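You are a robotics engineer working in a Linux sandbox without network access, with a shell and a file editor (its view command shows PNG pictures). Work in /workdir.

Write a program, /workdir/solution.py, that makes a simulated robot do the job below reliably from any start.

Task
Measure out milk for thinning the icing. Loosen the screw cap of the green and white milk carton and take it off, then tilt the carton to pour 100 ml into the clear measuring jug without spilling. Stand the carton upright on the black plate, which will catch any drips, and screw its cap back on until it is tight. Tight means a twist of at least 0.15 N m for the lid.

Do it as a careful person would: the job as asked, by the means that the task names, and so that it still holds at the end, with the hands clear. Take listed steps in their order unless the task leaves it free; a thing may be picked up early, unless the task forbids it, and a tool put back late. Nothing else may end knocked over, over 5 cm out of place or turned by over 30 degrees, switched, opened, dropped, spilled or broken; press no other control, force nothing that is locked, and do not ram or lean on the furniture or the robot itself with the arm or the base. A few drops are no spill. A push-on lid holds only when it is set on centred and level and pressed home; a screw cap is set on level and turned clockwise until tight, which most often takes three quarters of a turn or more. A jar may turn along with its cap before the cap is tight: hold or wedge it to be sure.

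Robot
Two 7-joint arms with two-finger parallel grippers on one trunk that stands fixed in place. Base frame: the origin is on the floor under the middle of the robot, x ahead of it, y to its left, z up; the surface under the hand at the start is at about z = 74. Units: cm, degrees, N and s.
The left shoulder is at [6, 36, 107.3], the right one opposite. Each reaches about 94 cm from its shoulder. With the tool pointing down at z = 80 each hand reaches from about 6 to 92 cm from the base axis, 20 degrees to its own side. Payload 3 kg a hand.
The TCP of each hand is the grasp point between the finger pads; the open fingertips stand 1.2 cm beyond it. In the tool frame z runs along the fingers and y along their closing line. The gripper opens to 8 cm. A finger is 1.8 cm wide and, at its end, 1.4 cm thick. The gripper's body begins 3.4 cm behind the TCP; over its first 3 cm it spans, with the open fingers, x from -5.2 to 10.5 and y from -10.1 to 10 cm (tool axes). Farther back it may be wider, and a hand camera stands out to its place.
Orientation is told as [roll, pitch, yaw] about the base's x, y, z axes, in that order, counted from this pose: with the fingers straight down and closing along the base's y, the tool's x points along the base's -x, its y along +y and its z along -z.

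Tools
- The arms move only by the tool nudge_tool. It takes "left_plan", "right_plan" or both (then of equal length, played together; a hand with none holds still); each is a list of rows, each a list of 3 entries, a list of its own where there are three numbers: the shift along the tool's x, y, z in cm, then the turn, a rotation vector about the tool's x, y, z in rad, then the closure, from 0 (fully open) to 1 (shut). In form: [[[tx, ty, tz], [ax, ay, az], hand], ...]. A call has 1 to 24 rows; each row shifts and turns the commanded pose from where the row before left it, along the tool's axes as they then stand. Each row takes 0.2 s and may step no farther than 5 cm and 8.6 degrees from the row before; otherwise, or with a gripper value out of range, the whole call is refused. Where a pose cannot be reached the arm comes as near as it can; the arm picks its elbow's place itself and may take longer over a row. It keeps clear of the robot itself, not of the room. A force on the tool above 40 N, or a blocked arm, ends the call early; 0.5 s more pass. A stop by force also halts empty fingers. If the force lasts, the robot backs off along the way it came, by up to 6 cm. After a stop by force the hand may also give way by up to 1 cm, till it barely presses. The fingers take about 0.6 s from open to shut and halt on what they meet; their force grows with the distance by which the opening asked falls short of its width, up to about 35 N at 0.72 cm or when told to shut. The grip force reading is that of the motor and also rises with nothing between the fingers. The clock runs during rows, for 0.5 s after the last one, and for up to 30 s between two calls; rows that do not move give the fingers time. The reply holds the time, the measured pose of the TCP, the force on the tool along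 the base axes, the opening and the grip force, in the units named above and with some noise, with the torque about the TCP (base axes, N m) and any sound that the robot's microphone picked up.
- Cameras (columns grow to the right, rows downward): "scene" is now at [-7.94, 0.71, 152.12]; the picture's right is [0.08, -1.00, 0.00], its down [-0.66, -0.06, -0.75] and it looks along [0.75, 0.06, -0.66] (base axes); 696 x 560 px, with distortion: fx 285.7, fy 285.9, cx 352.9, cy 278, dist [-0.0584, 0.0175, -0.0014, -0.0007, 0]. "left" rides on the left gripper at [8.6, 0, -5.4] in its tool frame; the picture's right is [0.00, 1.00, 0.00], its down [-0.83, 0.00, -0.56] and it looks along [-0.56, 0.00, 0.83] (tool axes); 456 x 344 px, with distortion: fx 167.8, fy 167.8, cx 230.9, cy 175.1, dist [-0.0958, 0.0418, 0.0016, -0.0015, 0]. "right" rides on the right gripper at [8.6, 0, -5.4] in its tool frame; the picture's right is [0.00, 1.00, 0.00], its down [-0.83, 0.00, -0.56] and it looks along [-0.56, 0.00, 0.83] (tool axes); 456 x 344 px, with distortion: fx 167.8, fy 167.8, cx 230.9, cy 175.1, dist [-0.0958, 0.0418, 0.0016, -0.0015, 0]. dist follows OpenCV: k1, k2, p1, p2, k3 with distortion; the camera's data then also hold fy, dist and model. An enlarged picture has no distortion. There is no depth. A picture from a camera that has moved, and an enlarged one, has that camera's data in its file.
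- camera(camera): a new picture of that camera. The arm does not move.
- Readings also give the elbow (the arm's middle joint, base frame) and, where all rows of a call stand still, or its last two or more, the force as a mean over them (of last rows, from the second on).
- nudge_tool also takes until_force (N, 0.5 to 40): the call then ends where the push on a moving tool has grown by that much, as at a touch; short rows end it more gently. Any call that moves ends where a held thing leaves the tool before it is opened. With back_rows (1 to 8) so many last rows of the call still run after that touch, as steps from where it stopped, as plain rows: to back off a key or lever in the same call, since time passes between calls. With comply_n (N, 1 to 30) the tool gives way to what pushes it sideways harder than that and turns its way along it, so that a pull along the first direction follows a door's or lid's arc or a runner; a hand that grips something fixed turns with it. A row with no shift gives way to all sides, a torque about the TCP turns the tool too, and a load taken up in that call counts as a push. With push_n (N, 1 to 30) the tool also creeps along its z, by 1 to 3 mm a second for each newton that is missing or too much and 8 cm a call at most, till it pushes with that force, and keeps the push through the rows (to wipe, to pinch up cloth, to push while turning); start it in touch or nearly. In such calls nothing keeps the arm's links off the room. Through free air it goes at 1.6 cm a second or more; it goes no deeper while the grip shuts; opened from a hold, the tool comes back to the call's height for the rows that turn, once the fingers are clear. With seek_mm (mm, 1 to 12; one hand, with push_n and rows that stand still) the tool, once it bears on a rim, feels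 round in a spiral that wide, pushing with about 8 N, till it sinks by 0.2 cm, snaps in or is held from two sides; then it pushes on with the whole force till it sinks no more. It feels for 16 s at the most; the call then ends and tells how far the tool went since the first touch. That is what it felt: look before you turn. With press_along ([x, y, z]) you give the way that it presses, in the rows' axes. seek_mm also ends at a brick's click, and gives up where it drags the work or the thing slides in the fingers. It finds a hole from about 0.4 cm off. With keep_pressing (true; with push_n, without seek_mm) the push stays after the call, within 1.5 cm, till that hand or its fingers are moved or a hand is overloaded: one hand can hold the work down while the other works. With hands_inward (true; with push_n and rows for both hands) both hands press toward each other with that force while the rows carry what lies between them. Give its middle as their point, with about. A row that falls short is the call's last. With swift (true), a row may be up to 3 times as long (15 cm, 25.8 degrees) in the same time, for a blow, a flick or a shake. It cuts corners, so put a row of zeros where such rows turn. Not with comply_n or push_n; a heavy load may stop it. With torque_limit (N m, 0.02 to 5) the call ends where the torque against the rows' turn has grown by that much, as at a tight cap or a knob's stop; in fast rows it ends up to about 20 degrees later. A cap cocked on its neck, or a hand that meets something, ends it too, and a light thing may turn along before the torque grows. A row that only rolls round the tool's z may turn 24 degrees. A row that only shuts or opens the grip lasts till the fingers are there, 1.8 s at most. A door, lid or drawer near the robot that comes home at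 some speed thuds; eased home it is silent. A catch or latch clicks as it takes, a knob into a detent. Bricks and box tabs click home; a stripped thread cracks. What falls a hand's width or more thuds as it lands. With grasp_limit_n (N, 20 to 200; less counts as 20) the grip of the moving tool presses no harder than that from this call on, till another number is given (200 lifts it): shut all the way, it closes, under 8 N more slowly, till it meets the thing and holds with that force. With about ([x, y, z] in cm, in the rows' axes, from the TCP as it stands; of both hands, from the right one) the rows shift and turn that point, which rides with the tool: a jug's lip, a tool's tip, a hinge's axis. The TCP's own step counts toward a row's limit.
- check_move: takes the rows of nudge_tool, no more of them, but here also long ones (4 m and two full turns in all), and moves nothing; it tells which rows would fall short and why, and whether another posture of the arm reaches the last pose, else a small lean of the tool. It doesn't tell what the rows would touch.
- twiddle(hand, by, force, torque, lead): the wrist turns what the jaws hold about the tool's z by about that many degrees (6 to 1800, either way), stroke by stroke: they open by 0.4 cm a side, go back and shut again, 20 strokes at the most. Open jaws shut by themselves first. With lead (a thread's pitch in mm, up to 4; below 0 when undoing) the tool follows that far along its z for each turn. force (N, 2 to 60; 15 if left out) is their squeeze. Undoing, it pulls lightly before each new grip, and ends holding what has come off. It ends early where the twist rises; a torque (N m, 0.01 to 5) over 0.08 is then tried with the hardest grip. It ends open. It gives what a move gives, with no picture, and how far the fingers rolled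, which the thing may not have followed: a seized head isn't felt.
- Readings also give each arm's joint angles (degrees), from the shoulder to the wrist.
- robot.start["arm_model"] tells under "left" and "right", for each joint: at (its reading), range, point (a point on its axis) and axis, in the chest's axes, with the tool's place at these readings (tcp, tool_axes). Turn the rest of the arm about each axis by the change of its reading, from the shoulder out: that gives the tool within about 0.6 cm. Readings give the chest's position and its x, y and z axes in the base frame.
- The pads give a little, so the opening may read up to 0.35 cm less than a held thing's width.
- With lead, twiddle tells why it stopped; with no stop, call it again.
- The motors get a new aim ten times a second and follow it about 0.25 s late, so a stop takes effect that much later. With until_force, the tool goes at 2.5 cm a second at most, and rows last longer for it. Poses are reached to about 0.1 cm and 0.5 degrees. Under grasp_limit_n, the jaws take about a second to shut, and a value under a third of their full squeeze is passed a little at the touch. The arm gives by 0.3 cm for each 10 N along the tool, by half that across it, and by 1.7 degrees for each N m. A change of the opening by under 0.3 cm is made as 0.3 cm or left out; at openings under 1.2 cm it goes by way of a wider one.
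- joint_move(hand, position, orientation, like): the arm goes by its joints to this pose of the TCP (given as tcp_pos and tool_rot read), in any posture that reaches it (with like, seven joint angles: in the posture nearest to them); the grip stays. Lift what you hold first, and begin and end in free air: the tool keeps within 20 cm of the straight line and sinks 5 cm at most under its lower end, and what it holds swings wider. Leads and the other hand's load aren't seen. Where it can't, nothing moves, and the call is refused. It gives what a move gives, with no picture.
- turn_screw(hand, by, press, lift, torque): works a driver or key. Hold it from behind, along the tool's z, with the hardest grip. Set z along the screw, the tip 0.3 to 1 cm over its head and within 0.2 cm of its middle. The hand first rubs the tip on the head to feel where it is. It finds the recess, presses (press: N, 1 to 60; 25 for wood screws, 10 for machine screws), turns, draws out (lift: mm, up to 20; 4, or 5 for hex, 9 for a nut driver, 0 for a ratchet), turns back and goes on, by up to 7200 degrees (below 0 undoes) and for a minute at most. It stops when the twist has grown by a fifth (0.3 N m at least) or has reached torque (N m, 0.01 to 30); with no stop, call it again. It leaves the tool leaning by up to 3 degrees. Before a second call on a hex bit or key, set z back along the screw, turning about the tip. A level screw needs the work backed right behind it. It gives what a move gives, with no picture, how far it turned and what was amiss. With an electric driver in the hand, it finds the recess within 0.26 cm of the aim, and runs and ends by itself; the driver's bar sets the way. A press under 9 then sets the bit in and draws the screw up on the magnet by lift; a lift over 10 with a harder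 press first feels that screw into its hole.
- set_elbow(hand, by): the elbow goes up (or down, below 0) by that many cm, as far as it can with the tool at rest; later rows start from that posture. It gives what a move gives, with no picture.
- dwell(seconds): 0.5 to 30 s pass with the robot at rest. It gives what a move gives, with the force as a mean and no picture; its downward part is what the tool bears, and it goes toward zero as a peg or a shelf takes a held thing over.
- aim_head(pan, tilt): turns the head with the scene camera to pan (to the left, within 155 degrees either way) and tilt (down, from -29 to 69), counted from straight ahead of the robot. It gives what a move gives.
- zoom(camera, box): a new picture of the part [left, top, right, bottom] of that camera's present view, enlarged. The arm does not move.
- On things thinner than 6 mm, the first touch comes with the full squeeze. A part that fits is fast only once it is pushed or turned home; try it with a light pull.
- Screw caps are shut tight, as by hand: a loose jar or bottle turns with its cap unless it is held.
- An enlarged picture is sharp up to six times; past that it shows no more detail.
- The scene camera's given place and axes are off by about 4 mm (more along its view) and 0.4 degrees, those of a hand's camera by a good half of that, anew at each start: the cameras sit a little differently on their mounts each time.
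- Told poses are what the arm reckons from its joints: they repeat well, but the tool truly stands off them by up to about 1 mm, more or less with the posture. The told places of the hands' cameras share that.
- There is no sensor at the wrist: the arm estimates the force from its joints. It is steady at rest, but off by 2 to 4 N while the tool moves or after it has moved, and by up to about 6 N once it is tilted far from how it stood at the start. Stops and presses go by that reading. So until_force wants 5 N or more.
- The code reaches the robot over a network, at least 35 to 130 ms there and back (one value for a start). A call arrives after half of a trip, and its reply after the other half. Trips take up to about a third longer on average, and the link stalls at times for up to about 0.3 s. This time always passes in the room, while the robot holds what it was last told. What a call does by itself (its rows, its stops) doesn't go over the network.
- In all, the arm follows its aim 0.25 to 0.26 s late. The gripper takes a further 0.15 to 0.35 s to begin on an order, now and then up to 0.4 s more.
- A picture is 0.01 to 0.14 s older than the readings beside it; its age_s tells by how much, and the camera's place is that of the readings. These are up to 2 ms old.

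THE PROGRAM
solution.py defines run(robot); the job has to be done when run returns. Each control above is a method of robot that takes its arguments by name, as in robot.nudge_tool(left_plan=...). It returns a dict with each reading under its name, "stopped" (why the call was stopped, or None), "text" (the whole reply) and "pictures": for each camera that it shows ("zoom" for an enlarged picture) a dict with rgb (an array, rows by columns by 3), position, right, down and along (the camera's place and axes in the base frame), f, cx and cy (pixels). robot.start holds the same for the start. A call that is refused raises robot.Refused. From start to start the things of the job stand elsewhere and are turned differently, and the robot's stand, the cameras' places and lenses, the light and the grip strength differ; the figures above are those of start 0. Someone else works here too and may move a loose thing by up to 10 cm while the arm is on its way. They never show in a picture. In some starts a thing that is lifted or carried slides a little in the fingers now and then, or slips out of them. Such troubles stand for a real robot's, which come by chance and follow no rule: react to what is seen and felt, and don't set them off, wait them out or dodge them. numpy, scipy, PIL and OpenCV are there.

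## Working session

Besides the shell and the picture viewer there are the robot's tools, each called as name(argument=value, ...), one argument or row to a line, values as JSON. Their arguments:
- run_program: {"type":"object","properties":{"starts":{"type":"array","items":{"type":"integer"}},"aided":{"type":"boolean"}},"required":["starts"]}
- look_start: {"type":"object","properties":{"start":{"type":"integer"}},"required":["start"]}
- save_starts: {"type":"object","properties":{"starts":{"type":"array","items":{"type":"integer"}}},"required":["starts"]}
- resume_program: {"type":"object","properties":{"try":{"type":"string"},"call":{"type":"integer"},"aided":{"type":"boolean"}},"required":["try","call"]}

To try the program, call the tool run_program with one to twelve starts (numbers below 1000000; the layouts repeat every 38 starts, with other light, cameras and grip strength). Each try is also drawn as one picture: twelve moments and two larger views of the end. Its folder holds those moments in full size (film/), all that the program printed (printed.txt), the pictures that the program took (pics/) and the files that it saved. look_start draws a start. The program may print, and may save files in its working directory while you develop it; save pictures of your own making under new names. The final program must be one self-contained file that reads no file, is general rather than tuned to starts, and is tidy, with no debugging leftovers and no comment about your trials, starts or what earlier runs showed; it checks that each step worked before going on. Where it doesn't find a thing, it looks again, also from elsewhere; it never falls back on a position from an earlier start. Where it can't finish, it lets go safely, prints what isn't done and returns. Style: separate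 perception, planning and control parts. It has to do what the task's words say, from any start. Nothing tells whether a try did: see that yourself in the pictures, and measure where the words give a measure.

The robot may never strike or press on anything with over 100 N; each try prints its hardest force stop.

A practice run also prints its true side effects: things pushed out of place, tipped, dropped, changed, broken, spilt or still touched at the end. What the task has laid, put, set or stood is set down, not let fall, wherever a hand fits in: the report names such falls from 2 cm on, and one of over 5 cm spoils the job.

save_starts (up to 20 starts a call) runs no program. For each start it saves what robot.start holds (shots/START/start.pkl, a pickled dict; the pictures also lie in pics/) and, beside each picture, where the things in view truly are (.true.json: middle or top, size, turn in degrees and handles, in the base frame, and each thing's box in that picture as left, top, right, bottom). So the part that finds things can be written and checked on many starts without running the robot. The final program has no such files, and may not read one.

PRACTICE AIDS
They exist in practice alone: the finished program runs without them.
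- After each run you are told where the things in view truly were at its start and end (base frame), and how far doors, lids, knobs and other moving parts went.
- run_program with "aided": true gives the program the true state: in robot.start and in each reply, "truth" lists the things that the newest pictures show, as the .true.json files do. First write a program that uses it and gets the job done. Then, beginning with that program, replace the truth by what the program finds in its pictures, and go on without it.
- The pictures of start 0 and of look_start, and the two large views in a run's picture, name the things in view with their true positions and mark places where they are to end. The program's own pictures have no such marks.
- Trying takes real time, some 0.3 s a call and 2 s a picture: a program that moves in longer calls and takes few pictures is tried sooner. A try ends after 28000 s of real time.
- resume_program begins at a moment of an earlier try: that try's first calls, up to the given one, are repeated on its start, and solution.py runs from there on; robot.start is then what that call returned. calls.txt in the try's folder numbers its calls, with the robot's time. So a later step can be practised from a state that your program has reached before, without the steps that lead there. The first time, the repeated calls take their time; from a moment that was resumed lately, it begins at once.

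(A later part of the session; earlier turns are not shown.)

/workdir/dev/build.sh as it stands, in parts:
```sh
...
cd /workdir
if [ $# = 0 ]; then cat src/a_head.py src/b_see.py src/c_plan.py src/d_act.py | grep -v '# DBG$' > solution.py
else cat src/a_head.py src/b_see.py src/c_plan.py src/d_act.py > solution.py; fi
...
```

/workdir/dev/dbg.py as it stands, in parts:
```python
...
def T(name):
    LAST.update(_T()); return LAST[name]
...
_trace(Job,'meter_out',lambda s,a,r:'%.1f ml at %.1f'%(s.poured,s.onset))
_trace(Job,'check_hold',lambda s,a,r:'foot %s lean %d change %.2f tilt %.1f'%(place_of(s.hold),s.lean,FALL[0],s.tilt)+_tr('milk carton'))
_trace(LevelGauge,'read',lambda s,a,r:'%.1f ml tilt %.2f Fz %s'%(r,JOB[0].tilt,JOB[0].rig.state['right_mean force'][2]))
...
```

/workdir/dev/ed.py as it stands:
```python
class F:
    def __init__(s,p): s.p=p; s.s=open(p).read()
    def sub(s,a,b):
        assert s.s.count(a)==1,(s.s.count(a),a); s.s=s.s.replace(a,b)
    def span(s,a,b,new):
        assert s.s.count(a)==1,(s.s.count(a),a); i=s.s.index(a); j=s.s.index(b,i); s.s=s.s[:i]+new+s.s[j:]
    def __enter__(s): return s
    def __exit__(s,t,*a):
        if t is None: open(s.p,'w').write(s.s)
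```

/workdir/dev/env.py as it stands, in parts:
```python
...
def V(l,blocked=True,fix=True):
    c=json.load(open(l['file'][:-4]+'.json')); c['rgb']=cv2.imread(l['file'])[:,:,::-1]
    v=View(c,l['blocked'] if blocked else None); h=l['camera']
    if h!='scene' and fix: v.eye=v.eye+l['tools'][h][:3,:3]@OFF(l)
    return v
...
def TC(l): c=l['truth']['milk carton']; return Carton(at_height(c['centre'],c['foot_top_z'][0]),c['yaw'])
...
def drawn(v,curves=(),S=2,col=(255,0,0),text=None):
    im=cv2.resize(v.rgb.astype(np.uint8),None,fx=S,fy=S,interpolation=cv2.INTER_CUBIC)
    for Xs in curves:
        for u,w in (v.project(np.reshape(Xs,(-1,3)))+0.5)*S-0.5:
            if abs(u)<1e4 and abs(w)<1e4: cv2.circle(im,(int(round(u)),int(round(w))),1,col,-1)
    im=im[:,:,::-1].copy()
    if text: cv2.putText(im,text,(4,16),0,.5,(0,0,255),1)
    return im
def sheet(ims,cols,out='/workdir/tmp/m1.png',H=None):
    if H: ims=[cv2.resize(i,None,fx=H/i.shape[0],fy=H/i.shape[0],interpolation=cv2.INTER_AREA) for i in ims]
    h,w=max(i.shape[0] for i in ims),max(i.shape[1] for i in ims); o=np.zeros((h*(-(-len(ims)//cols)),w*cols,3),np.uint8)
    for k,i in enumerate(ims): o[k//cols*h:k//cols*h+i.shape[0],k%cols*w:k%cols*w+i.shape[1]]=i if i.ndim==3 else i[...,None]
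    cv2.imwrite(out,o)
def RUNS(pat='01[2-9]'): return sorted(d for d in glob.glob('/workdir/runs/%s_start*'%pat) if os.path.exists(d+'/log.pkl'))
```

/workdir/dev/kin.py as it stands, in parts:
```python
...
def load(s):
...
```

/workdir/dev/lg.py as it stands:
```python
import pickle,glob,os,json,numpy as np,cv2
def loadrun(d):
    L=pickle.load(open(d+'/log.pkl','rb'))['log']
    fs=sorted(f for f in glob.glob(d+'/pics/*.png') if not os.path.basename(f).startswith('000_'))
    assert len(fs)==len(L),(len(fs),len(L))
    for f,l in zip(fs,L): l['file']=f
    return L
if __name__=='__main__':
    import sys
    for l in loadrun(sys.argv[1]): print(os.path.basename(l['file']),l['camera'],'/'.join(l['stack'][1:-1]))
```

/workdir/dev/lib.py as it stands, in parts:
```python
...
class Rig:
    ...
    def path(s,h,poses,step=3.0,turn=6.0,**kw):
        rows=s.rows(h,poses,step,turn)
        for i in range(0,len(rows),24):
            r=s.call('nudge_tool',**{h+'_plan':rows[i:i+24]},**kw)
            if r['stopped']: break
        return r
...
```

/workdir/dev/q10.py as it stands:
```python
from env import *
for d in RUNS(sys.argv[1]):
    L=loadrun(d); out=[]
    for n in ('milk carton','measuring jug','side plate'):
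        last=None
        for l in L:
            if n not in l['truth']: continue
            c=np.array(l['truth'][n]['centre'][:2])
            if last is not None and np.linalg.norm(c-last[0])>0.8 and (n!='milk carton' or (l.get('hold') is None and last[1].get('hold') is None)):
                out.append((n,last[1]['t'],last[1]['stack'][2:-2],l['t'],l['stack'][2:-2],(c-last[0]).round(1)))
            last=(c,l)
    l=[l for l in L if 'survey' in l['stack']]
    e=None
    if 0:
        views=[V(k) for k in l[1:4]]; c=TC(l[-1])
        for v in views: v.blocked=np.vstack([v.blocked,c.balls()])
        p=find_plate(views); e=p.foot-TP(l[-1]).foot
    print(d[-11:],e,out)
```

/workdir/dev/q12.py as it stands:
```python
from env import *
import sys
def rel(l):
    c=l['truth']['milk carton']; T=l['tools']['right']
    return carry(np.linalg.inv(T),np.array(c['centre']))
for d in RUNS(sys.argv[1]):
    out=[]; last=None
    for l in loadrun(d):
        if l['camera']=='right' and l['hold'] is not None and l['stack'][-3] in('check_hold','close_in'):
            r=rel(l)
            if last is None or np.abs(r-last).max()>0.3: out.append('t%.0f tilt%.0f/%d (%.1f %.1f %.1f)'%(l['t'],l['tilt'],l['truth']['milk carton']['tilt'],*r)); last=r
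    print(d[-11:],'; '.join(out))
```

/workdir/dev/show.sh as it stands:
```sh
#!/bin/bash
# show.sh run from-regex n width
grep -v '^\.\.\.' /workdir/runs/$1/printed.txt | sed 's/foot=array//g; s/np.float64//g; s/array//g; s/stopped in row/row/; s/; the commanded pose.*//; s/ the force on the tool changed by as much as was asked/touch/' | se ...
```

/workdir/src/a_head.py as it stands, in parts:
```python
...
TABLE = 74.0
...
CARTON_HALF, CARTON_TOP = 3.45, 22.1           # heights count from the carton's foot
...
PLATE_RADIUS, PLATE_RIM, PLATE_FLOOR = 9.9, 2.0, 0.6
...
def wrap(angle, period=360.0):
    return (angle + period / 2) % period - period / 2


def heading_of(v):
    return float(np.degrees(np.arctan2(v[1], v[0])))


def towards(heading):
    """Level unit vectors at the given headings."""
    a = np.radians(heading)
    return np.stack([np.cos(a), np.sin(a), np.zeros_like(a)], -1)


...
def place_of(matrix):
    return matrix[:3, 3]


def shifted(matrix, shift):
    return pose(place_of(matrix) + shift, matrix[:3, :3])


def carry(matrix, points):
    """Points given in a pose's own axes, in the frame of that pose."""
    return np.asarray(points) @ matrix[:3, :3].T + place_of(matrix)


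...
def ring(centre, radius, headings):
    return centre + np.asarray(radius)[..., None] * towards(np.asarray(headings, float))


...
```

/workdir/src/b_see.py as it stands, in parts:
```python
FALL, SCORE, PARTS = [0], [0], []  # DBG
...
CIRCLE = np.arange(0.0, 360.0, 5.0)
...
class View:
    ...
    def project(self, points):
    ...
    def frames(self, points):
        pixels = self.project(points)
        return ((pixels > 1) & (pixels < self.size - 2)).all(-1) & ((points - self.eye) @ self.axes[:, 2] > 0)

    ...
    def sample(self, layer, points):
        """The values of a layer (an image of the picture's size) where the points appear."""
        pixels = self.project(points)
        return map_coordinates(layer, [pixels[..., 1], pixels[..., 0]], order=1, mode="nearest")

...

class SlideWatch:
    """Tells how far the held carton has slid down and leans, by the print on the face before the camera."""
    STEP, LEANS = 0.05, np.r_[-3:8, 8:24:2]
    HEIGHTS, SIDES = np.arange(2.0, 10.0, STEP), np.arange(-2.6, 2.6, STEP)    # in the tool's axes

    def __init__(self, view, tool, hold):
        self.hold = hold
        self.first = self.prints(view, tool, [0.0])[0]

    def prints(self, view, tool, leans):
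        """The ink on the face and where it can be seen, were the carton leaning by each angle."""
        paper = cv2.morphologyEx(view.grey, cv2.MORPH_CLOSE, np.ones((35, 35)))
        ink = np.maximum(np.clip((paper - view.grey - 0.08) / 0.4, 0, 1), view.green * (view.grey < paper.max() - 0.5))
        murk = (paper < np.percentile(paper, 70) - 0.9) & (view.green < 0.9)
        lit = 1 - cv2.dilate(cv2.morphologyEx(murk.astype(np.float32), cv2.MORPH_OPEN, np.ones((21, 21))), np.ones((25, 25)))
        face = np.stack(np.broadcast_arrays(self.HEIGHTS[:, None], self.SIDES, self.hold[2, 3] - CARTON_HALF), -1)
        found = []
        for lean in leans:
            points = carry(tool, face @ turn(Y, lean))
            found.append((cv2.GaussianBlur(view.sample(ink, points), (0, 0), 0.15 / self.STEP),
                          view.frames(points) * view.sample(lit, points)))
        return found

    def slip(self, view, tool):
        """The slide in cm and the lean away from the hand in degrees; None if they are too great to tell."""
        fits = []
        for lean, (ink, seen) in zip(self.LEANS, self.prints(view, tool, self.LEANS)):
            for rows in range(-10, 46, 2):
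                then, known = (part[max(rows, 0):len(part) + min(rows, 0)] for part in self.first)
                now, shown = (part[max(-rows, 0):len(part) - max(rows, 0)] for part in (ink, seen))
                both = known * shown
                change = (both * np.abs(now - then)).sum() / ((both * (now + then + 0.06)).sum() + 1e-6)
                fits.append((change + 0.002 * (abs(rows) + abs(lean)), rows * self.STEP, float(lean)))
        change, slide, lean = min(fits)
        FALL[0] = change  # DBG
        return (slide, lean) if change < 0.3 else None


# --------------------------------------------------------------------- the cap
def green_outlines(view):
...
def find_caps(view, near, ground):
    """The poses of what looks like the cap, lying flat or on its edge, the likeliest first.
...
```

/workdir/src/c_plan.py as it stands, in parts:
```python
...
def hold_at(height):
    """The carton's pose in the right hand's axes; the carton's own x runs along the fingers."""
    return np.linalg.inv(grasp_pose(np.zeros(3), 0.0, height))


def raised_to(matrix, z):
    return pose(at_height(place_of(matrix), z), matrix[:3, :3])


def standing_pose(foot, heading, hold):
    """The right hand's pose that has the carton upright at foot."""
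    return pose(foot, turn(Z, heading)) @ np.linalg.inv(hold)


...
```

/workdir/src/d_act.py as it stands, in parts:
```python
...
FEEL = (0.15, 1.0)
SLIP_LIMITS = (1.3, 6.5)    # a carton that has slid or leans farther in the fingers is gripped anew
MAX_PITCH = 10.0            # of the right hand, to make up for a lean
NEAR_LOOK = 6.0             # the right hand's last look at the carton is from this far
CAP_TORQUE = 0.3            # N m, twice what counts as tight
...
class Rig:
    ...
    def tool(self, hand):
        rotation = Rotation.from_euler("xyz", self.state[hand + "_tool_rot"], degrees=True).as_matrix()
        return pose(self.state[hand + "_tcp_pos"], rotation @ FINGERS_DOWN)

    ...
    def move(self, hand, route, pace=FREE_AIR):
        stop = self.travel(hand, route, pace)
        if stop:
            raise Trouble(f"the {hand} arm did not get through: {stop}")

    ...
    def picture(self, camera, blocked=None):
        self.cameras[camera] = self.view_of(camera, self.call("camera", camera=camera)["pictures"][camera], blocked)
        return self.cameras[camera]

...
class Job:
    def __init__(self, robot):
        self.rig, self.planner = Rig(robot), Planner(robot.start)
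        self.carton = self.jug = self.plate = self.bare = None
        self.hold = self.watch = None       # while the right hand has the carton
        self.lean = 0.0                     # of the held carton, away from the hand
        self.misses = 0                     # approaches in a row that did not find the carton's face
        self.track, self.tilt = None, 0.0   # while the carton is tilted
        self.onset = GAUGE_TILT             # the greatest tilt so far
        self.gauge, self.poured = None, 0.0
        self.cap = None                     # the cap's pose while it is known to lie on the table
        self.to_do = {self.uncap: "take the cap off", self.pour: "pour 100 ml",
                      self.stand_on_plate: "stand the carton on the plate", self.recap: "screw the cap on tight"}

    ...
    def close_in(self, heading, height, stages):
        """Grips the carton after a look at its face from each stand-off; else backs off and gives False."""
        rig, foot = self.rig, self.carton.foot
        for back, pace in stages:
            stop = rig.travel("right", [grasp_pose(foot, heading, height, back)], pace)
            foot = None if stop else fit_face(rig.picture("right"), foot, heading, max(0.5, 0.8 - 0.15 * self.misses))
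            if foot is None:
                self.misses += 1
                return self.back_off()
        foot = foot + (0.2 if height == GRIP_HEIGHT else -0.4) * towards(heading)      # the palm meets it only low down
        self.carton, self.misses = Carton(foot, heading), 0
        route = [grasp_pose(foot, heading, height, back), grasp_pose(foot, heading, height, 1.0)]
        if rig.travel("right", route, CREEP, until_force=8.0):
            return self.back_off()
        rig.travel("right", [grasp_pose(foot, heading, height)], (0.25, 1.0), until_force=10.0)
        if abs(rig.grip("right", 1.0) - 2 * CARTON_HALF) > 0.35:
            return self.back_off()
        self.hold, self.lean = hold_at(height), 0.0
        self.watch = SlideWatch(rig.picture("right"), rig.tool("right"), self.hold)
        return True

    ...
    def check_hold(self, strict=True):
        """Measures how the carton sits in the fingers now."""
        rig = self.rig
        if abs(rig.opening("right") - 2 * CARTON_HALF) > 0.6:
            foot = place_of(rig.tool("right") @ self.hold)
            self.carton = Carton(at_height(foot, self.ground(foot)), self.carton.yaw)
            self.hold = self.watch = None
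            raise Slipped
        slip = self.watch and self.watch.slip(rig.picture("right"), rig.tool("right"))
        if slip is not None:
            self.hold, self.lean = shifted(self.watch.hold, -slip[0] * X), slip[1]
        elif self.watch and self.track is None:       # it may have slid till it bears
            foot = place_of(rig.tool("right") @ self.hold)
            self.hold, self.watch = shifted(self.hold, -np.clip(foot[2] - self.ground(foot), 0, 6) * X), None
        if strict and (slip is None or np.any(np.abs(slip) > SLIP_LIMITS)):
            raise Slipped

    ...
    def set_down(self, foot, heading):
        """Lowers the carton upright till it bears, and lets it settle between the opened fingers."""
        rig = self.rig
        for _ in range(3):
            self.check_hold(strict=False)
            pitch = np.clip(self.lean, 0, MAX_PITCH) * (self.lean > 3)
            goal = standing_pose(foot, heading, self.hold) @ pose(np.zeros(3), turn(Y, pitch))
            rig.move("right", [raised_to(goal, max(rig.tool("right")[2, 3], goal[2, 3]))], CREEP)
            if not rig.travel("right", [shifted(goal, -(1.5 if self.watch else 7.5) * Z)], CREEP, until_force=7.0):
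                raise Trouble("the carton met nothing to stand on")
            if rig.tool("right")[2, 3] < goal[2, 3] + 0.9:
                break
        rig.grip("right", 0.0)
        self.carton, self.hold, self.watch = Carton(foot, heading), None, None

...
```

View /workdir/runs/024_start130/film.png

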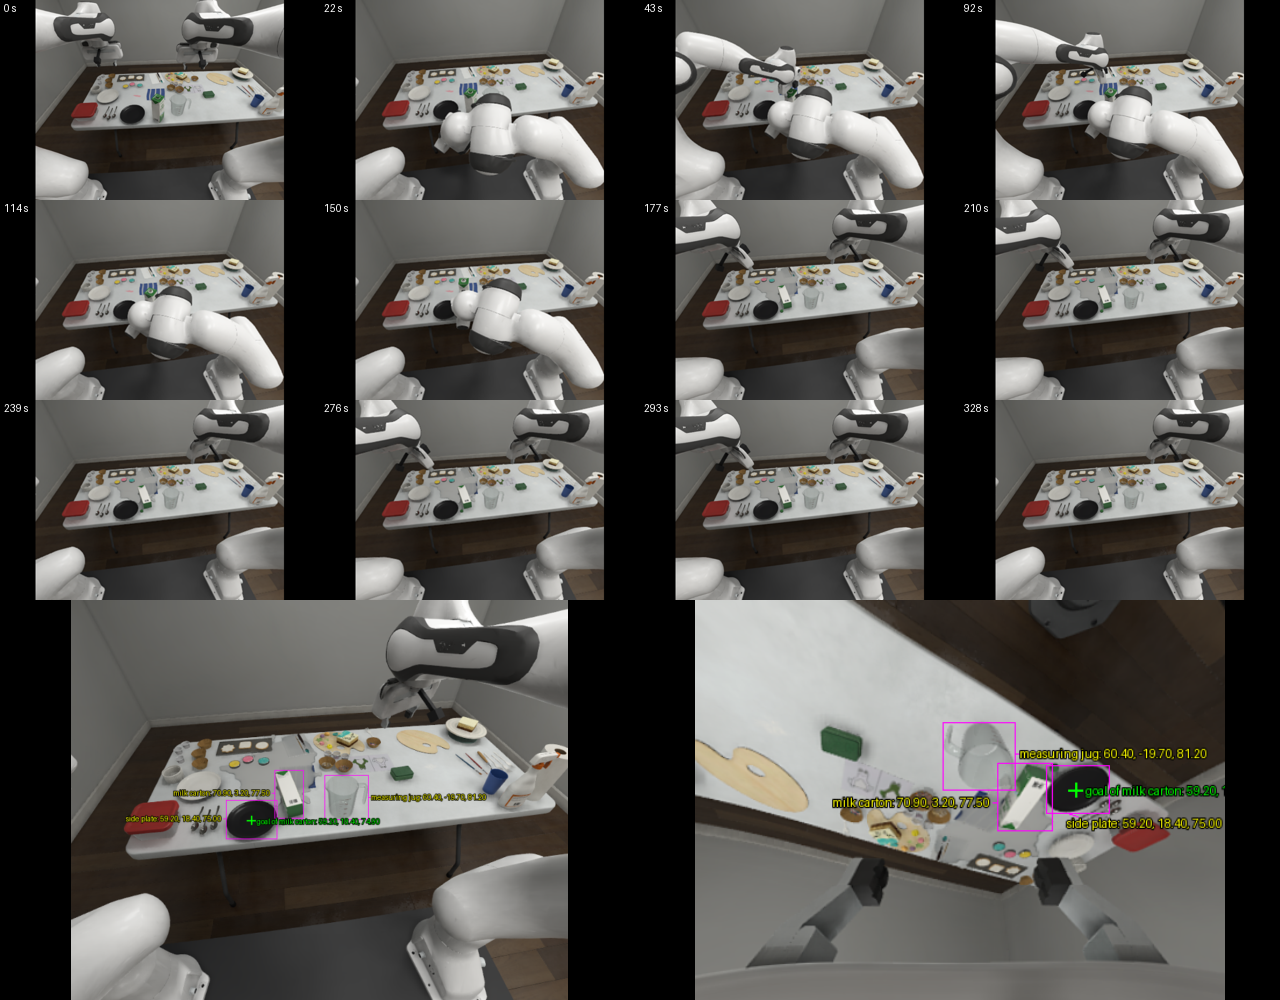

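```bash
cd /workdir; for s in 114 115 128; do echo == $s; dev/show.sh 024_start$s 'FAULT now' 900 190 | grep -v 'nudge_tool\|joint_move\|check_hold foot\| read \|find_jug\|fit_face' | head -32; done
```

```text
== 114
FAULT now drop_out
FAULT lid {'name': 'lid', 'centre': [53.0, 14.0, 75.4], 'size': [2.7, 2.7, 1.1], 'yaw': -59.0, 'tilt': 11, 'foot_top_z': [74.6, 76.2]}
 111.8 look_at_cap False (([48.  , 30.  , 74.55]), ([0., 0., 1.])) [0] TRUE lid [53.0, 14.0] y-59 t11 z[74.6, 76.2]
 114.8 put_cap_down None None [0] TRUE lid [53.0, 14.0] y-59 t11 z[74.6, 76.2]
 121.5 look_at_jug Jug(([ 61.  , -20.92,  74.  ]), handle=-92.0) same True [0.98 0.26] TRUE meas [60.8, -22.4] y-93 t0 z[74.0, 88.5]
 121.5 pour_with_gauge side 1 heading 1 detour 0.0
!! check_hold Slipped()
 128.1 pour_with_gauge side 1 heading -14 detour 0.0
 139.7 set_down Carton(([59. ,  1.5, 74. ]), yaw=(-4.716685817785098)) TRUE milk [59.9, 1.3] y-5 t0 z[74.0, 97.3]
 146.8 shift_carton 
 146.8 let_go 
 146.8 pour_with_gauge side 1 heading -14 detour 0.0
 151.0 look_at_carton True Carton(([59.94,  1.36, 74.  ]), yaw=85.59114158583303) TRUE milk [60.0, 1.3] y-5 t0 z[74.0, 97.3]
 152.9 look_at_carton True Carton(([59.87,  1.34, 74.  ]), yaw=85.52513643405288) TRUE milk [60.0, 1.3] y-5 t0 z[74.0, 97.3]
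 166.5 close_in Carton(([60.18,  1.4 , 74.  ]), yaw=(-4.474863565947118)) h8.5 -> True 6.86 TRUE milk [60.2, 1.4] y-5 t0 z[74.0, 97.3]
 171.3 look_at_jug Jug(([ 61.  , -20.92,  74.  ]), handle=-92.0) same True [0.77 0.23] TRUE meas [60.8, -22.4] y-93 t0 z[74.0, 88.5]
 171.3 pour_with_gauge side 1 heading -14 detour 0.0
 192.0 __init__ gauge contrast 0.69 shift [-0.11 -0.01  0.13]
 322.9 meter_out 95.3 ml at 81.9
 335.4 look_at_plate Plate(([57.72, 18.04, 74.  ])) same True TRUE side [57.7, 18.1] y-179 t0 z[74.0, 76.0]
!! search_cap Trouble('the cap was not found')
Not done: stand the carton on the plate, screw the cap on tight (the cap was not found)
 375.1 set_down Carton(([63.5,  3. , 74. ]), yaw=(14.149704509920596)) TRUE milk [63.8, 3.1] y17 t0 z[74.0, 97.3]
 382.2 shift_carton 
 382.2 let_go 
                                                                                                                                                                                              
END ['stand the carton on the plate', 'screw the cap on tight'] 95 ml at 81.9 382.2
== 115
FAULT now drop_back
FAULT lid {'name': 'lid', 'centre': [40.8, 38.9, 114.5], 'size': [2.7, 2.7, 1.1], 'yaw': -9.0, 'tilt': 0, 'foot_top_z': [113.9, 115.1]}
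 427.5 find_neck Carton(([59.47, 13.53, 74.6 ]), yaw=(-0.6547578037226174)) TRUE milk [59.4, 13.5] y89 t0 z[74.6, 97.9]; lid [40.8, 38.9] y-9 t0 z[113.9, 115.1]
       . cap_in_hand None [ inf 0.02]
 427.5 held_cap None None [ inf 0.02] TRUE lid [40.8, 38.9] y-9 t0 z[113.9, 115.1]
       . neck_shown 1.2 [ inf 0.02]
 430.5 recap False TRUE milk [59.4, 13.5] y89 t0 z[74.6, 97.9]; lid [40.8, 38.9] y-9 t0 z[113.9, 115.1]
 434.6 search_cap None (([ 87.34, -38.85,  75.35]), ([1.  , 0.08, 0.  ])) [0.16] TRUE lid [40.8, 38.9] y-9 t0 z[113.9, 115.1]
 440.3 set_down Carton(([59.37, 13.49, 74.6 ]), yaw=-0.5999675741899979) TRUE milk [59.5, 13.6] y89 t0 z[74.6, 97.9]
 447.4 let_go 
 461.2 let_go 
!! pick_cap Trouble('the cap lies out of reach')
Not done: screw the cap on tight (the cap lies out of reach)
                                                                                                                                                                                              
END ['screw the cap on tight'] 97 ml at 85.5 466.3
== 128
FAULT now drop_neck
FAULT lid {'name': 'lid', 'centre': [63.1, 23.8, 98.0], 'size': [2.7, 2.7, 1.1], 'yaw': -176.0, 'tilt': 0, 'foot_top_z': [97.5, 98.6]}
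 363.5 find_neck Carton(([63.05, 23.75, 74.6 ]), yaw=(2.4415014055472426)) TRUE milk [63.1, 23.8] y3 t0 z[74.6, 97.9]; lid [63.1, 23.8] y-176 t0 z[97.5, 98.6]
       . cap_in_hand None [ inf 0.02]
 363.5 held_cap None None [ inf 0.02] TRUE lid [63.1, 23.8] y-176 t0 z[97.5, 98.6]
       . neck_shown 0.65 [ inf 0.02]
    twiddle 441.1 left [63.29, 23.99, 99.21] q [  8  11   4 117   0  52  17] F [1.01, -2.08, 1.52] M [0.25, 0.04, 0.07] o 4.09 ['fingers rolled: -720.0', 'strokes: 6']
 445.1 unscrew None None [ inf 0.02] TRUE lid [62.8, 23.9] y-172 t1 z[97.5, 98.6]
 445.1 recap False TRUE milk [62.9, 23.9] y5 t1 z[74.6, 98.0]; lid [62.8, 23.9] y-172 t1 z[97.5, 98.6]
!! search_cap Trouble('the cap was not found')
Not done: screw the cap on tight (the cap was not found)
 476.2 set_down Carton(([62.89, 23.91, 74.6 ]), yaw=4.900000000000002) TRUE milk [63.0, 24.0] y5 t0 z[74.6, 97.9]
 483.3 let_go 
                                                                                                                                                                                              
END ['screw the cap on tight'] 98 ml at 83.8 483.3
```

```bash
cd /workdir; dev/show.sh 024_start126 'put_cap_down' 30 200; grep -c . runs/024_start126/printed.txt; echo; grep -h 'look_at_jug' runs/02[234]*/printed.txt | grep -c 'look_at_jug None'; grep 'look_at_jug None\|look_at_plate None' runs/02[234]*/printed.txt | cut -c1-150; cat dev/env.py | head -60
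```

```text
 102.6 put_cap_down None (([52.9 , 28.82, 74.55]), ([0., 0., 1.])) [0.02 0.02] TRUE lid [52.8, 29.0] y130 t0 z[74.0, 75.1]
    joint_move 105.7 left [32.96, 50.02, 119.95] q [-23 -46  -3 140  -2  86 -25] F [1.8, 0.1, -0.6] M [0.28, 0.14, -0.06] o 7.99 
       . find_jug None [0.32 0.24]
    nudge_tool 110.4 left [58.96, -6.52, 120.1] q [ 10  12  30  92   4  59 -30] F [1.7, -1.0, -2.3] M [0.28, 0.23, -0.12] o 7.99 
       . find_jug None [0.47 0.28]
    joint_move 113.0 left [32.93, 50.02, 120.02] q [-23 -47  -3 140  -2  86 -25] F [3.1, 1.3, -2.5] M [0.15, 0.32, -0.03] o 7.99 
    nudge_tool 117.6 left [51.02, -11.81, 119.64] q [  2   7  48 100  -7  54   5] F [0.9, -0.2, -0.9] M [0.21, 0.14, -0.12] o 7.99 
       . find_jug None [0.53 0.29]
    joint_move 120.2 left [32.93, 50.05, 120.0] q [-23 -47  -3 140  -2  86 -25] F [0.8, -1.0, -2.8] M [0.45, 0.17, -0.09] o 7.99 
    nudge_tool 124.4 left [71.58, 7.66, 121.37] q [ 10  26   9  68  24  80 -77] F [1.0, -0.1, -2.6] M [-0.06, 0.12, -0.13] o 7.99 
       . find_jug None [0.52 0.22]
    joint_move 127.3 left [32.92, 49.97, 120.03] q [-22 -47  -4 140  -3  86 -24] F [2.5, 0.7, -3.6] M [0.11, 0.33, 0.0] o 7.99 
    nudge_tool 132.4 left [58.76, -20.16, 118.08] q [ 31  46  36  42 -27  87   8] F [2.7, 1.0, -0.9] M [0.0, 0.35, -0.01] o 7.99 
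       . find_jug None [0.46 0.2 ]
 132.4 look_at_jug None same False [0.46 0.2 ] TRUE meas [69.6, -33.4] y-112 t0 z[74.0, 88.5]
FAULT now jug_late
Traceback (most recent call last):
  File "solution.py", line 2083, in run
    try: job.run(); print('DONE')
         ~~~~~~~^^
  File "solution.py", line 1384, in run
    self.persist(step)
    ~~~~~~~~~~~~^^^^^^
  File "solution.py", line 1399, in persist
    if step():
       ~~~~^^
  File "solution.py", line 1873, in pour
    self.jug = self.look_at_jug() or self.jug
               ~~~~~~~~~~~~~~~~^^
  File "solution.py", line 2110, in h
78

1
runs/024_start126/printed.txt: 132.4 look_at_jug None same False [0.46 0.2 ] TRUE meas [69.6, -33.4] y-112 t0 z[74.0, 88.5]
import sys; sys.path.insert(0,'/workdir/dev')
for _f in ('a_head','b_see','c_plan'): exec(compile(open('/workdir/src/%s.py'%_f).read(),_f,'exec'))
from lg import loadrun
import json,glob,os,time,pickle
np.set_printoptions(precision=2,suppress=True,linewidth=220)
def V(l,blocked=True,fix=True):
    c=json.load(open(l['file'][:-4]+'.json')); c['rgb']=cv2.imread(l['file'])[:,:,::-1]
    v=View(c,l['blocked'] if blocked else None); h=l['camera']
    if h!='scene' and fix: v.eye=v.eye+l['tools'][h][:3,:3]@OFF(l)
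    return v
_OFF={}
def OFF(l):
    d=os.path.dirname(l['file']); h=l['camera']
    if (d,h) not in _OFF:
        k=[k for k in loadrun(os.path.dirname(d)) if k['camera']==h and k['kind']=='camera'][0]
        _OFF[d,h]=camera_offset(V(k,False,False),k['tools'][h])
    return _OFF[d,h]
def TJ(l): j=l['truth']['measuring jug']; return Jug(at_height(j['centre'],74)-1.75*towards(j['yaw']),j['yaw'])
def TC(l): c=l['truth']['milk carton']; return Carton(at_height(c['centre'],c['foot_top_z'][0]),c['yaw'])
def TP(l): return Plate(at_height(l['truth']['side plate']['centre'],74))
def drawn(v,curves=(),S=2,col=(255,0,0),text=None):
    im=cv2.resize(v.rgb.astype(np.uint8),None,fx=S,fy=S,interpolation=cv2.INTER_CUBIC)
    for Xs in curves:
        for u,w in (v.project(np.reshape(Xs,(-1,3)))+0.5)*S-0.5:
            if abs(u)<1e4 and abs(w)<1e4: cv2.circle(im,(int(round(u)),int(round(w))),1,col,-1)
    im=im[:,:,::-1].copy()
    if text: cv2.putText(im,text,(4,16),0,.5,(0,0,255),1)
    return im
def sheet(ims,cols,out='/workdir/tmp/m1.png',H=None):
    if H: ims=[cv2.resize(i,None,fx=H/i.shape[0],fy=H/i.shape[0],interpolation=cv2.INTER_AREA) for i in ims]
    h,w=max(i.shape[0] for i in ims),max(i.shape[1] for i in ims); o=np.zeros((h*(-(-len(ims)//cols)),w*cols,3),np.uint8)
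    for k,i in enumerate(ims): o[k//cols*h:k//cols*h+i.shape[0],k%cols*w:k%cols*w+i.shape[1]]=i if i.ndim==3 else i[...,None]
    cv2.imwrite(out,o)
def RUNS(pat='01[2-9]'): return sorted(d for d in glob.glob('/workdir/runs/%s_start*'%pat) if os.path.exists(d+'/log.pkl'))
```

```bash
cd /workdir/dev; python3 q12.py '024' | cut -c1-200; for d in ../runs/02[234]*; do echo -n "$(basename $d | cut -c10-):$(grep -E ' (pick_cap|set_down) ' $d/printed.txt | awk '{print substr($2,1,1)}' | tr -d '\n') "; done; echo; cat > q16.py <<'EOF'
from env import *
import sys
# slide estimates against the truth
rows=[]
for d in RUNS(sys.argv[1]):
    w=None
    for l in loadrun(d):
        if l['camera']!='right' or l['kind']!='camera' or l['hold'] is None: continue
        st=l['stack']
        c=l['truth']['milk carton']; T=l['tools']['right']; rel=carry(np.linalg.inv(T),np.array(c['centre']))
        if 'check_hold' in st:
            if w is None: continue
            s=w.slip(V(l,False),T)
            rows.append((d[-8:],l['t'],l['tilt'],r0[0]-rel[0],rel[2]-r0[2],s,FALL[0],l['file']))
        elif 'close_in' in st:
            w=SlideWatch(V(l,False),T,l['hold']); r0=rel
import collections
by=collections.defaultdict(list)
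for r in rows: by[r[0]].append(r)
for k,rs in by.items():
    ok=[r for r in rs if r[5] is not None]
    e=np.array([r[5][0]-r[3] for r in ok]); le=np.array([r[5][1] for r in ok]); dz=np.array([r[4] for r in ok])
    print(k,len(rs),'none',len(rs)-len(ok),'err %.2f..%.2f'%(e.min(),e.max()),'lean %d..%d'%(le.min(),le.max()),'dz %.2f..%.2f'%(dz.min(),dz.max()),'chg %.2f'%max(r[6] for r in ok))
pickle.dump(rows,open('/workdir/tmp/q16.pkl','wb'))
EOF
time python3 q16.py '02[234]'
```

```text
24_start114 t33 tilt0/0 (3.2 0.1 0.0); t188 tilt15/15 (2.8 0.1 0.1)
24_start115 t30 tilt0/0 (3.3 0.0 0.0)
24_start119 t32 tilt0/0 (3.1 -0.0 -0.0)
24_start122 t36 tilt0/0 (3.2 0.0 0.1)
24_start125 t30 tilt0/0 (3.3 0.2 -0.0); t206 tilt76/76 (3.1 -0.1 0.2)
24_start126 t30 tilt0/0 (3.2 -0.0 -0.1)
24_start127 t48 tilt0/0 (3.1 0.0 0.0)
24_start128 t31 tilt0/0 (3.2 -0.0 0.0)
24_start130 t31 tilt0/0 (3.1 -0.1 -0.0)
024_start22 t32 tilt0/0 (3.3 -0.1 0.0)
024_start82 t32 tilt0/0 (3.2 0.1 0.1); t121 tilt0/0 (0.2 0.1 0.1); t151 tilt0/0 (3.2 0.1 0.1); t163 tilt0/1 (0.3 0.1 0.2); t199 tilt0/0 (3.1 0.1 0.1); t211 tilt0/1 (-0.3 0.1 0.1); t247 tilt0/0 (3.2 0.
/024_start9 t34 tilt0/0 (3.3 0.0 0.0)
100:ps 101:s 78:ssps 79:sssp 80:ps 83:ps 86:sps 91:ssp 94:sssp 95:ps 96:ssp 99:ps 102:ps 103:ps 104:ps 105:ps 106:sp 107:ps 108:sp 109:sp 110:ps 111:sps 112:ps 113:sps 114:ss 115:ssspsp 119:ps 122:ssp 125:ssp 126: 127:ps 128:spss 130:s 22:ps 82:sssps 9:ps 
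start100 26 none 0 err -0.16..0.06 lean 0..1 dz -0.08..0.02 chg 0.09
start101 32 none 0 err -0.16..0.13 lean 0..1 dz -0.05..0.13 chg 0.07
_start78 35 none 1 err -0.33..0.63 lean -1..6 dz -0.02..0.11 chg 0.09
_start79 29 none 0 err -0.24..0.07 lean 0..1 dz -0.29..0.12 chg 0.10
_start80 23 none 0 err -0.16..0.08 lean -1..0 dz -0.12..0.00 chg 0.07
_start83 27 none 0 err -0.19..0.08 lean -1..1 dz -0.11..0.02 chg 0.07
_start86 27 none 0 err -0.48..0.08 lean -1..1 dz -0.05..0.08 chg 0.10
_start91 30 none 0 err -0.13..0.16 lean -1..0 dz -0.06..0.06 chg 0.05
_start94 30 none 0 err -0.04..0.19 lean 0..1 dz -0.01..0.08 chg 0.09
_start95 29 none 0 err 0.01..0.29 lean 0..1 dz 0.01..0.18 chg 0.09
_start96 28 none 0 err -0.09..0.37 lean -1..2 dz -0.09..0.09 chg 0.04
_start99 26 none 0 err 0.35..0.68 lean 2..4 dz -0.06..0.07 chg 0.04
start102 23 none 0 err -0.06..0.21 lean 0..1 dz -0.08..0.03 chg 0.09
start103 26 none 0 err -0.14..0.11 lean 0..1 dz -0.09..0.02 chg 0.09
start104 29 none 0 err -0.28..0.13 lean -1..0 dz -0.10..0.02 chg 0.08
start105 24 none 0 err -0.26..0.05 lean -1..1 dz -0.08..0.05 chg 0.08
start106 27 none 0 err -0.08..0.19 lean 0..1 dz -0.05..0.12 chg 0.08
start107 28 none 0 err -0.12..0.09 lean 0..1 dz -0.02..0.08 chg 0.09
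start108 28 none 0 err -0.23..0.01 lean 0..0 dz -0.05..0.12 chg 0.07
start109 29 none 0 err -0.13..0.07 lean 0..1 dz -0.01..0.11 chg 0.07
start110 28 none 0 err -0.17..0.07 lean 1..5 dz 0.00..0.27 chg 0.11
start111 26 none 0 err -0.17..1.11 lean 0..5 dz -0.10..0.04 chg 0.07
start112 23 none 0 err -0.08..0.40 lean 0..3 dz -0.06..0.06 chg 0.03
start113 29 none 0 err 0.49..0.68 lean 2..5 dz -0.07..0.08 chg 0.04
start114 21 none 0 err -0.30..0.35 lean -1..8 dz -0.08..0.05 chg 0.10
start115 37 none 0 err -0.17..0.07 lean -1..1 dz -0.01..0.10 chg 0.07
start119 29 none 0 err -0.10..0.11 lean 0..1 dz -0.05..0.06 chg 0.06
start122 25 none 0 err -0.16..0.10 lean -1..0 dz -0.10..0.03 chg 0.08
start125 32 none 0 err -0.20..0.08 lean 0..1 dz 0.02..0.17 chg 0.07
start127 23 none 0 err -0.02..0.16 lean 0..0 dz -0.08..0.03 chg 0.07
start128 28 none 0 err -0.14..0.80 lean 0..4 dz -0.08..0.10 chg 0.05
start130 5 none 0 err 0.18..0.35 lean 0..7 dz -0.03..0.03 chg 0.04
_start22 24 none 0 err -0.09..0.31 lean 0..2 dz -0.11..0.01 chg 0.04
_start82 27 none 1 err -0.80..0.17 lean -1..1 dz -0.10..0.11 chg 0.26
4_start9 23 none 0 err -0.15..0.06 lean 0..1 dz -0.04..0.12 chg 0.10
real	1m51.828s
user	1m47.683s
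sys	0m3.538s
```

```bash
cd /workdir/dev; python3 q10.py '024' | cut -c1-250 | grep -v '\[\]$'; cat > q17.py <<'EOF'
from env import *
rows=pickle.load(open('/workdir/tmp/q16.pkl','rb'))
ims=[]
for k in ('_start99','start111','start114','start130','start128','start110'):
    rs=[r for r in rows if r[0]==k and r[5] is not None]
    r=max(rs,key=lambda r:abs(r[5][0]-r[3])+r[5][1]/5)
    d=os.path.dirname(os.path.dirname(r[7])); L=loadrun(d)
    i=[j for j,l in enumerate(L) if l['file']==r[7]][0]
    ref=[l for l in L[:i] if l['camera']=='right' and l['kind']=='camera' and l['hold'] is not None and 'check_hold' not in l['stack']][-1]
    ims+= [drawn(V(ref,False),S=1,text=k),drawn(V(L[i],False),S=1,text='%s t%d'%(np.array(r[5]),r[2]))]
sheet(ims,4,H=240)
EOF
python3 q17.py
```

```text
(no output)
```

View /workdir/tmp/m1.png

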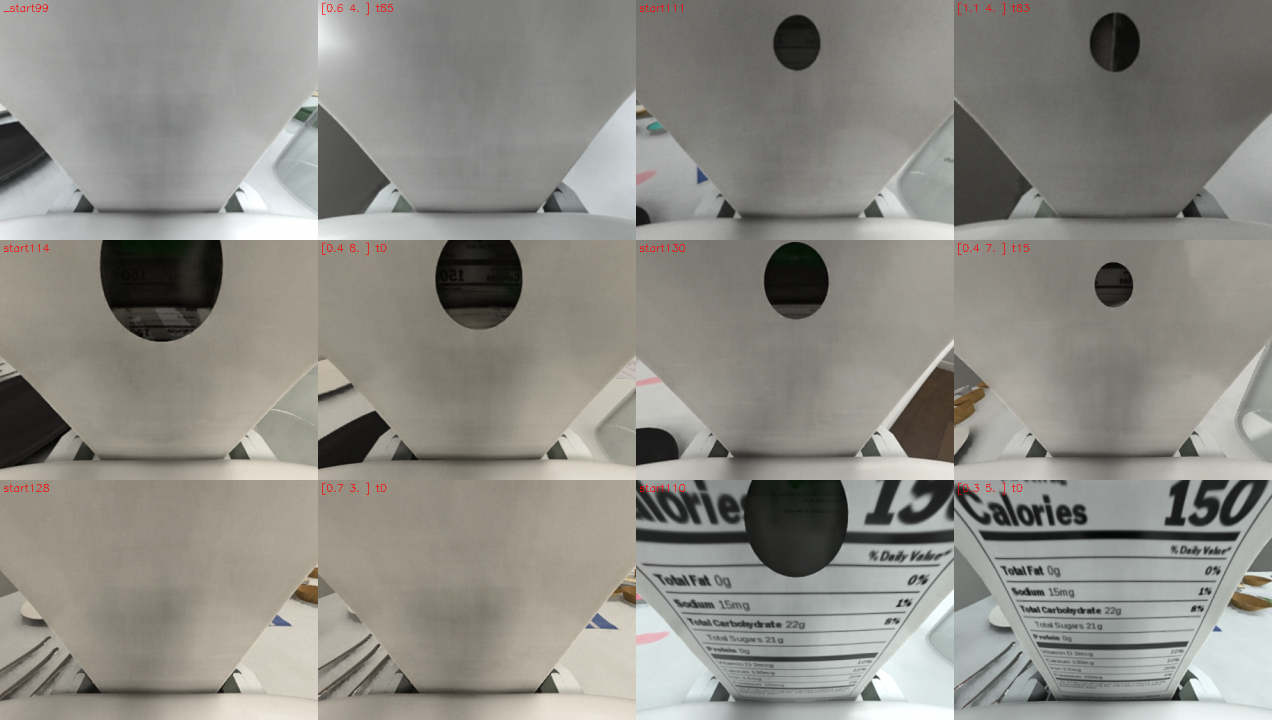

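```bash
cd /workdir/dev; cat > q18.py <<'EOF'
from env import *
ims=[];seen=set()
for d in RUNS('02[234]'):
    for l in loadrun(d):
        if l['camera']=='right' and 'close_in' in l['stack'] and l['hold'] is None:
            c=TC(l); T=l['tools']['right']; h=heading_of(T[:3,2]); k=int(round(wrap(h-c.yaw)/90))%4
            if abs(T[2,3]-82.5)>1 or (k,0) in seen and (k,1) in seen: break
            seen.add((k,1) if (k,0) in seen else (k,0))
            v=V(l,False); hh=c.yaw+90*k
            zs=np.arange(23,0,-0.05); ys=np.arange(4,-4,-0.05)
            P=c.foot-CARTON_HALF*towards(hh)+ys[None,:,None]*towards(hh+90)+zs[:,None,None]*Z
            im=np.stack([v.sample(v.rgb[...,i],P)*v.frames(P) for i in (2,1,0)],-1).astype(np.uint8).copy()
            for z in (10.9,17.6): cv2.line(im,(0,int((23-z)/.05)),(12,int((23-z)/.05)),(0,0,255),2)
            cv2.putText(im,'%d %s'%(k,d[-3:]),(4,450),0,.5,(0,0,255),1); ims.append((k,im)); break
sheet([i for k,i in sorted(ims,key=lambda a:a[0])],8)
EOF
python3 q18.py
```

```text
(no output)
```

View /workdir/tmp/m1.png

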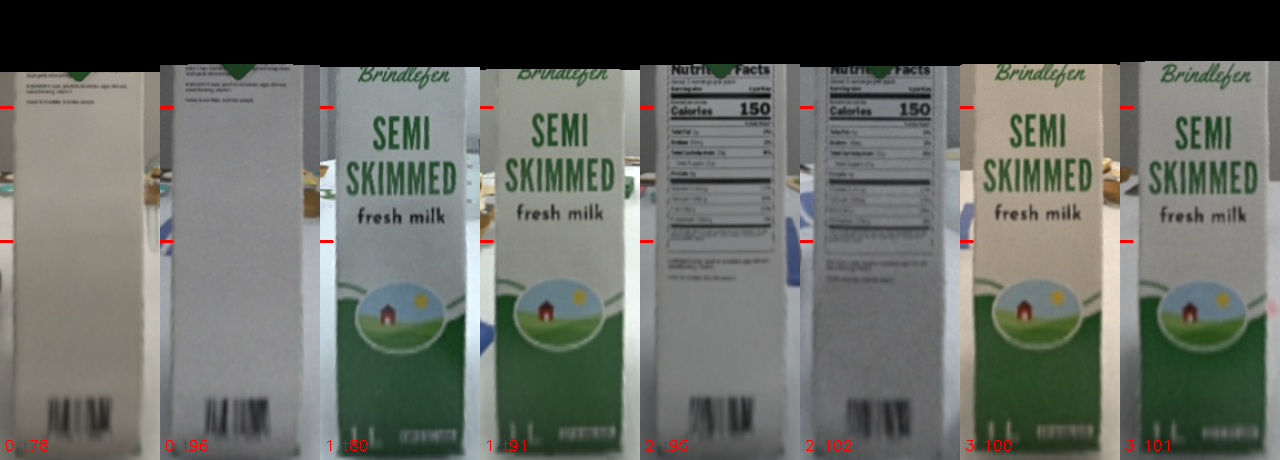

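```bash
cd /workdir; python3 - <<'EOF'
import sys; sys.path.insert(0,'dev')
from ed import F
with F('src/b_see.py') as f:
    f.span('class SlideWatch:','# --------------------------------------------------------------------- the cap','''class SlideWatch:
    """Tells how far the held carton has slid down, by the print on the face before the camera."""
    STEP, GAPS = 0.05, np.arange(-0.2, 0.61, 0.1)
    HEIGHTS, SIDES = np.arange(2.9, 10.0, STEP), np.arange(-2.5, 2.5, STEP)    # in the tool's axes

    def __init__(self, view, tool, hold):
        self.hold = hold
        self.first = self.prints(view, tool, [0.0])[0]

    def prints(self, view, tool, gaps):
        """The ink on the face and where it can be seen, were the face farther off by each of the gaps."""
        paper = cv2.morphologyEx(view.grey, cv2.MORPH_CLOSE, np.ones((35, 35)))
        ink = np.maximum(np.clip((paper - view.grey - 0.08) / 0.4, 0, 1), view.green * (view.grey < paper.max() - 0.5))
        face = np.stack(np.broadcast_arrays(self.HEIGHTS[:, None], self.SIDES, self.hold[2, 3] - CARTON_HALF), -1)
        found = []
        for gap in gaps:
            points = carry(tool, face + gap * Z)
            across, down = np.moveaxis(view.project(points) / view.size, -1, 0)
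            too_near = (np.abs(across - 0.5) < 0.24) & (down < 0.48)       # the camera may not picture the face there
            found.append((cv2.GaussianBlur(view.sample(ink, points) * ~too_near, (0, 0), 0.15 / self.STEP),
                          view.frames(points) & ~too_near))
        return found

    def slide(self, view, tool):
        """In cm; None if it is too great to tell."""
        fits = []
        for gap, (ink, seen) in zip(self.GAPS, self.prints(view, tool, self.GAPS)):
            for rows in range(-10, 46, 2):
                then, known = (part[max(rows, 0):len(part) + min(rows, 0)] for part in self.first)
                now, shown = (part[max(-rows, 0):len(part) - max(rows, 0)] for part in (ink, seen))
                both = known & shown
                change = np.abs(now - then)[both].sum() / ((now + then + 0.06)[both].sum() + 1e-6)
                fits.append((change + 0.002 * abs(rows) + 0.02 * abs(gap), rows * self.STEP))
        change, slide = min(fits)
        FALL[0] = change  # DBG
        return slide if change < 0.3 else None


''')
EOF
cd dev; cat > q16.py <<'EOF'
from env import *
import sys,collections
rows=[]
for d in RUNS(sys.argv[1]):
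    w=None
    for k,l in enumerate(loadrun(d)):
        if l['camera']!='right' or l['kind']!='camera' or l['hold'] is None: continue
        st=l['stack']
        c=l['truth']['milk carton']; T=l['tools']['right']; rel=carry(np.linalg.inv(T),np.array(c['centre']))
        if 'check_hold' in st:
            if w is None or (k%3 and abs(r0[0]-rel[0])<0.3): continue
            s=w.slide(V(l,False,False) if 0 else V(l,False),T)
            rows.append((d[-12:],l['t'],l['tilt'],r0[0]-rel[0],face,s,FALL[0],l['file']))
        elif 'close_in' in st:
            w=SlideWatch(V(l,False),T,l['hold']); r0=rel; face=int(round(wrap(heading_of(T[:3,2])-c['yaw'])/90))%4
for f in range(4):
    rs=[r for r in rows if r[4]==f and abs(r[3])<1]; e=np.array([r[5]-r[3] for r in rs if r[5] is not None])
    print('face',f,len(rs),'none',len(rs)-len(e),'err pct',np.percentile(e,[0,2,50,98,100]),'chg',np.percentile([r[6] for r in rs],[50,98,100]))
for r in rows:
    if abs(r[3])>=1 or r[5] is None or abs(r[5]-r[3])>0.4: print(r[0],'t%.0f tilt %.0f true %.2f face %d est'%r[1:5],r[5] and round(r[5],2),'chg %.2f'%r[6])
pickle.dump(rows,open('/workdir/tmp/q16.pkl','wb'))
EOF
time python3 q16.py '02[234]'
```

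```text
face 0 98 none 0 err pct [-0.31 -0.25 -0.04  0.08  0.1 ] chg [0. 0. 0.]
face 1 50 none 0 err pct [-0.22 -0.21 -0.07  0.15  0.16] chg [0.04 0.07 0.08]
face 2 67 none 0 err pct [-0.48 -0.42 -0.06  0.19  0.29] chg [0.07 0.09 0.12]
face 3 60 none 0 err pct [-0.2  -0.16 -0.03  0.09  0.14] chg [0.05 0.07 0.08]
/022_start78 t214 tilt 0 true 4.82 face 0 est None chg 0.44
/022_start86 t35 tilt 0 true 0.48 face 2 est 0.0 chg 0.09
/022_start86 t35 tilt 0 true 0.48 face 2 est 0.0 chg 0.09
/024_start82 t121 tilt 0 true 3.00 face 0 est 2.2 chg 0.13
/024_start82 t121 tilt 0 true 3.00 face 0 est 2.2 chg 0.13
/024_start82 t121 tilt 0 true 3.00 face 0 est 2.2 chg 0.13
/024_start82 t163 tilt 0 true 2.89 face 0 est 2.2 chg 0.11
/024_start82 t163 tilt 0 true 2.89 face 0 est 2.2 chg 0.11
/024_start82 t211 tilt 0 true 3.40 face 0 est 2.2 chg 0.22
real	0m25.689s
user	0m24.946s
sys	0m0.896s
```

```bash
cd /workdir; python3 - <<'EOF'
import sys; sys.path.insert(0,'dev')
from ed import F
with F('src/b_see.py') as f:
    f.sub("return slide if change < 0.3 else None","return slide if change < 0.3 and slide < 2.0 else None")
with F('src/d_act.py') as f:
    f.span("SLIP_LIMITS =","NEAR_LOOK =","MAX_SLIDE = 1.3             # a carton that has slid farther in the fingers is gripped anew\n")
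    f.sub("        self.lean = 0.0                     # of the held carton, away from the hand\n","")
    f.sub("self.hold, self.lean = hold_at(height), 0.0","self.hold = hold_at(height)")
    f.span("        slip = self.watch and","        elif self.watch and self.track",'''        slide = self.watch and self.watch.slide(rig.picture("right"), rig.tool("right"))
        if slide is not None:
            self.hold = shifted(self.watch.hold, -slide * X)
''')
    f.sub("if strict and (slip is None or np.any(np.abs(slip) > SLIP_LIMITS)):","if strict and (slide is None or slide > MAX_SLIDE):")
    f.span("            pitch = np.clip(self.lean","            rig.move(\"right\", [raised_to(goal, max","            goal = standing_pose(foot, heading, self.hold)\n")
with F('dev/dbg.py') as f:
    f.sub("'foot %s lean %d change %.2f tilt %.1f'%(place_of(s.hold),s.lean,FALL[0],s.tilt)","'foot %s change %.2f tilt %.1f'%(s.hold is not None and place_of(s.hold),FALL[0],s.tilt)")
EOF
cd dev; cat > q19.py <<'EOF'
from env import *
import sys
L=loadrun('/workdir/runs/'+sys.argv[1]); ims=[]
for l in L:
    if 'search_cap' in l['stack']:
        v=V(l,False); lid=np.array(l['truth']['lid']['centre']); 
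        g=lambda p: TABLE+PLATE_FLOOR*(np.linalg.norm(p[:2]-l['plate'][:2])<PLATE_RADIUS-1)
        r=find_caps(v,None,g); print(l['t'],l['camera'],v.project(lid),[np.round(place_of(c),1) for c in r],FALL)
        ims.append(drawn(v,[ring(lid,3.0,CIRCLE[::4])],S=1))
sheet(ims,3,H=320)
EOF
python3 q19.py 024_start114
```

```text
335.4 scene [207.55 360.12] [] [0]
339.9 left [206.64 144.08] [] [0.381, 0.188, 0.802, 0.287]
346.0 left [269.56 122.02] [] [0.291, 0.449]
353.2 left [204.61  20.88] [] [0]
360.3 left [150.2 110.2] [] [0.177, 0.334]
```

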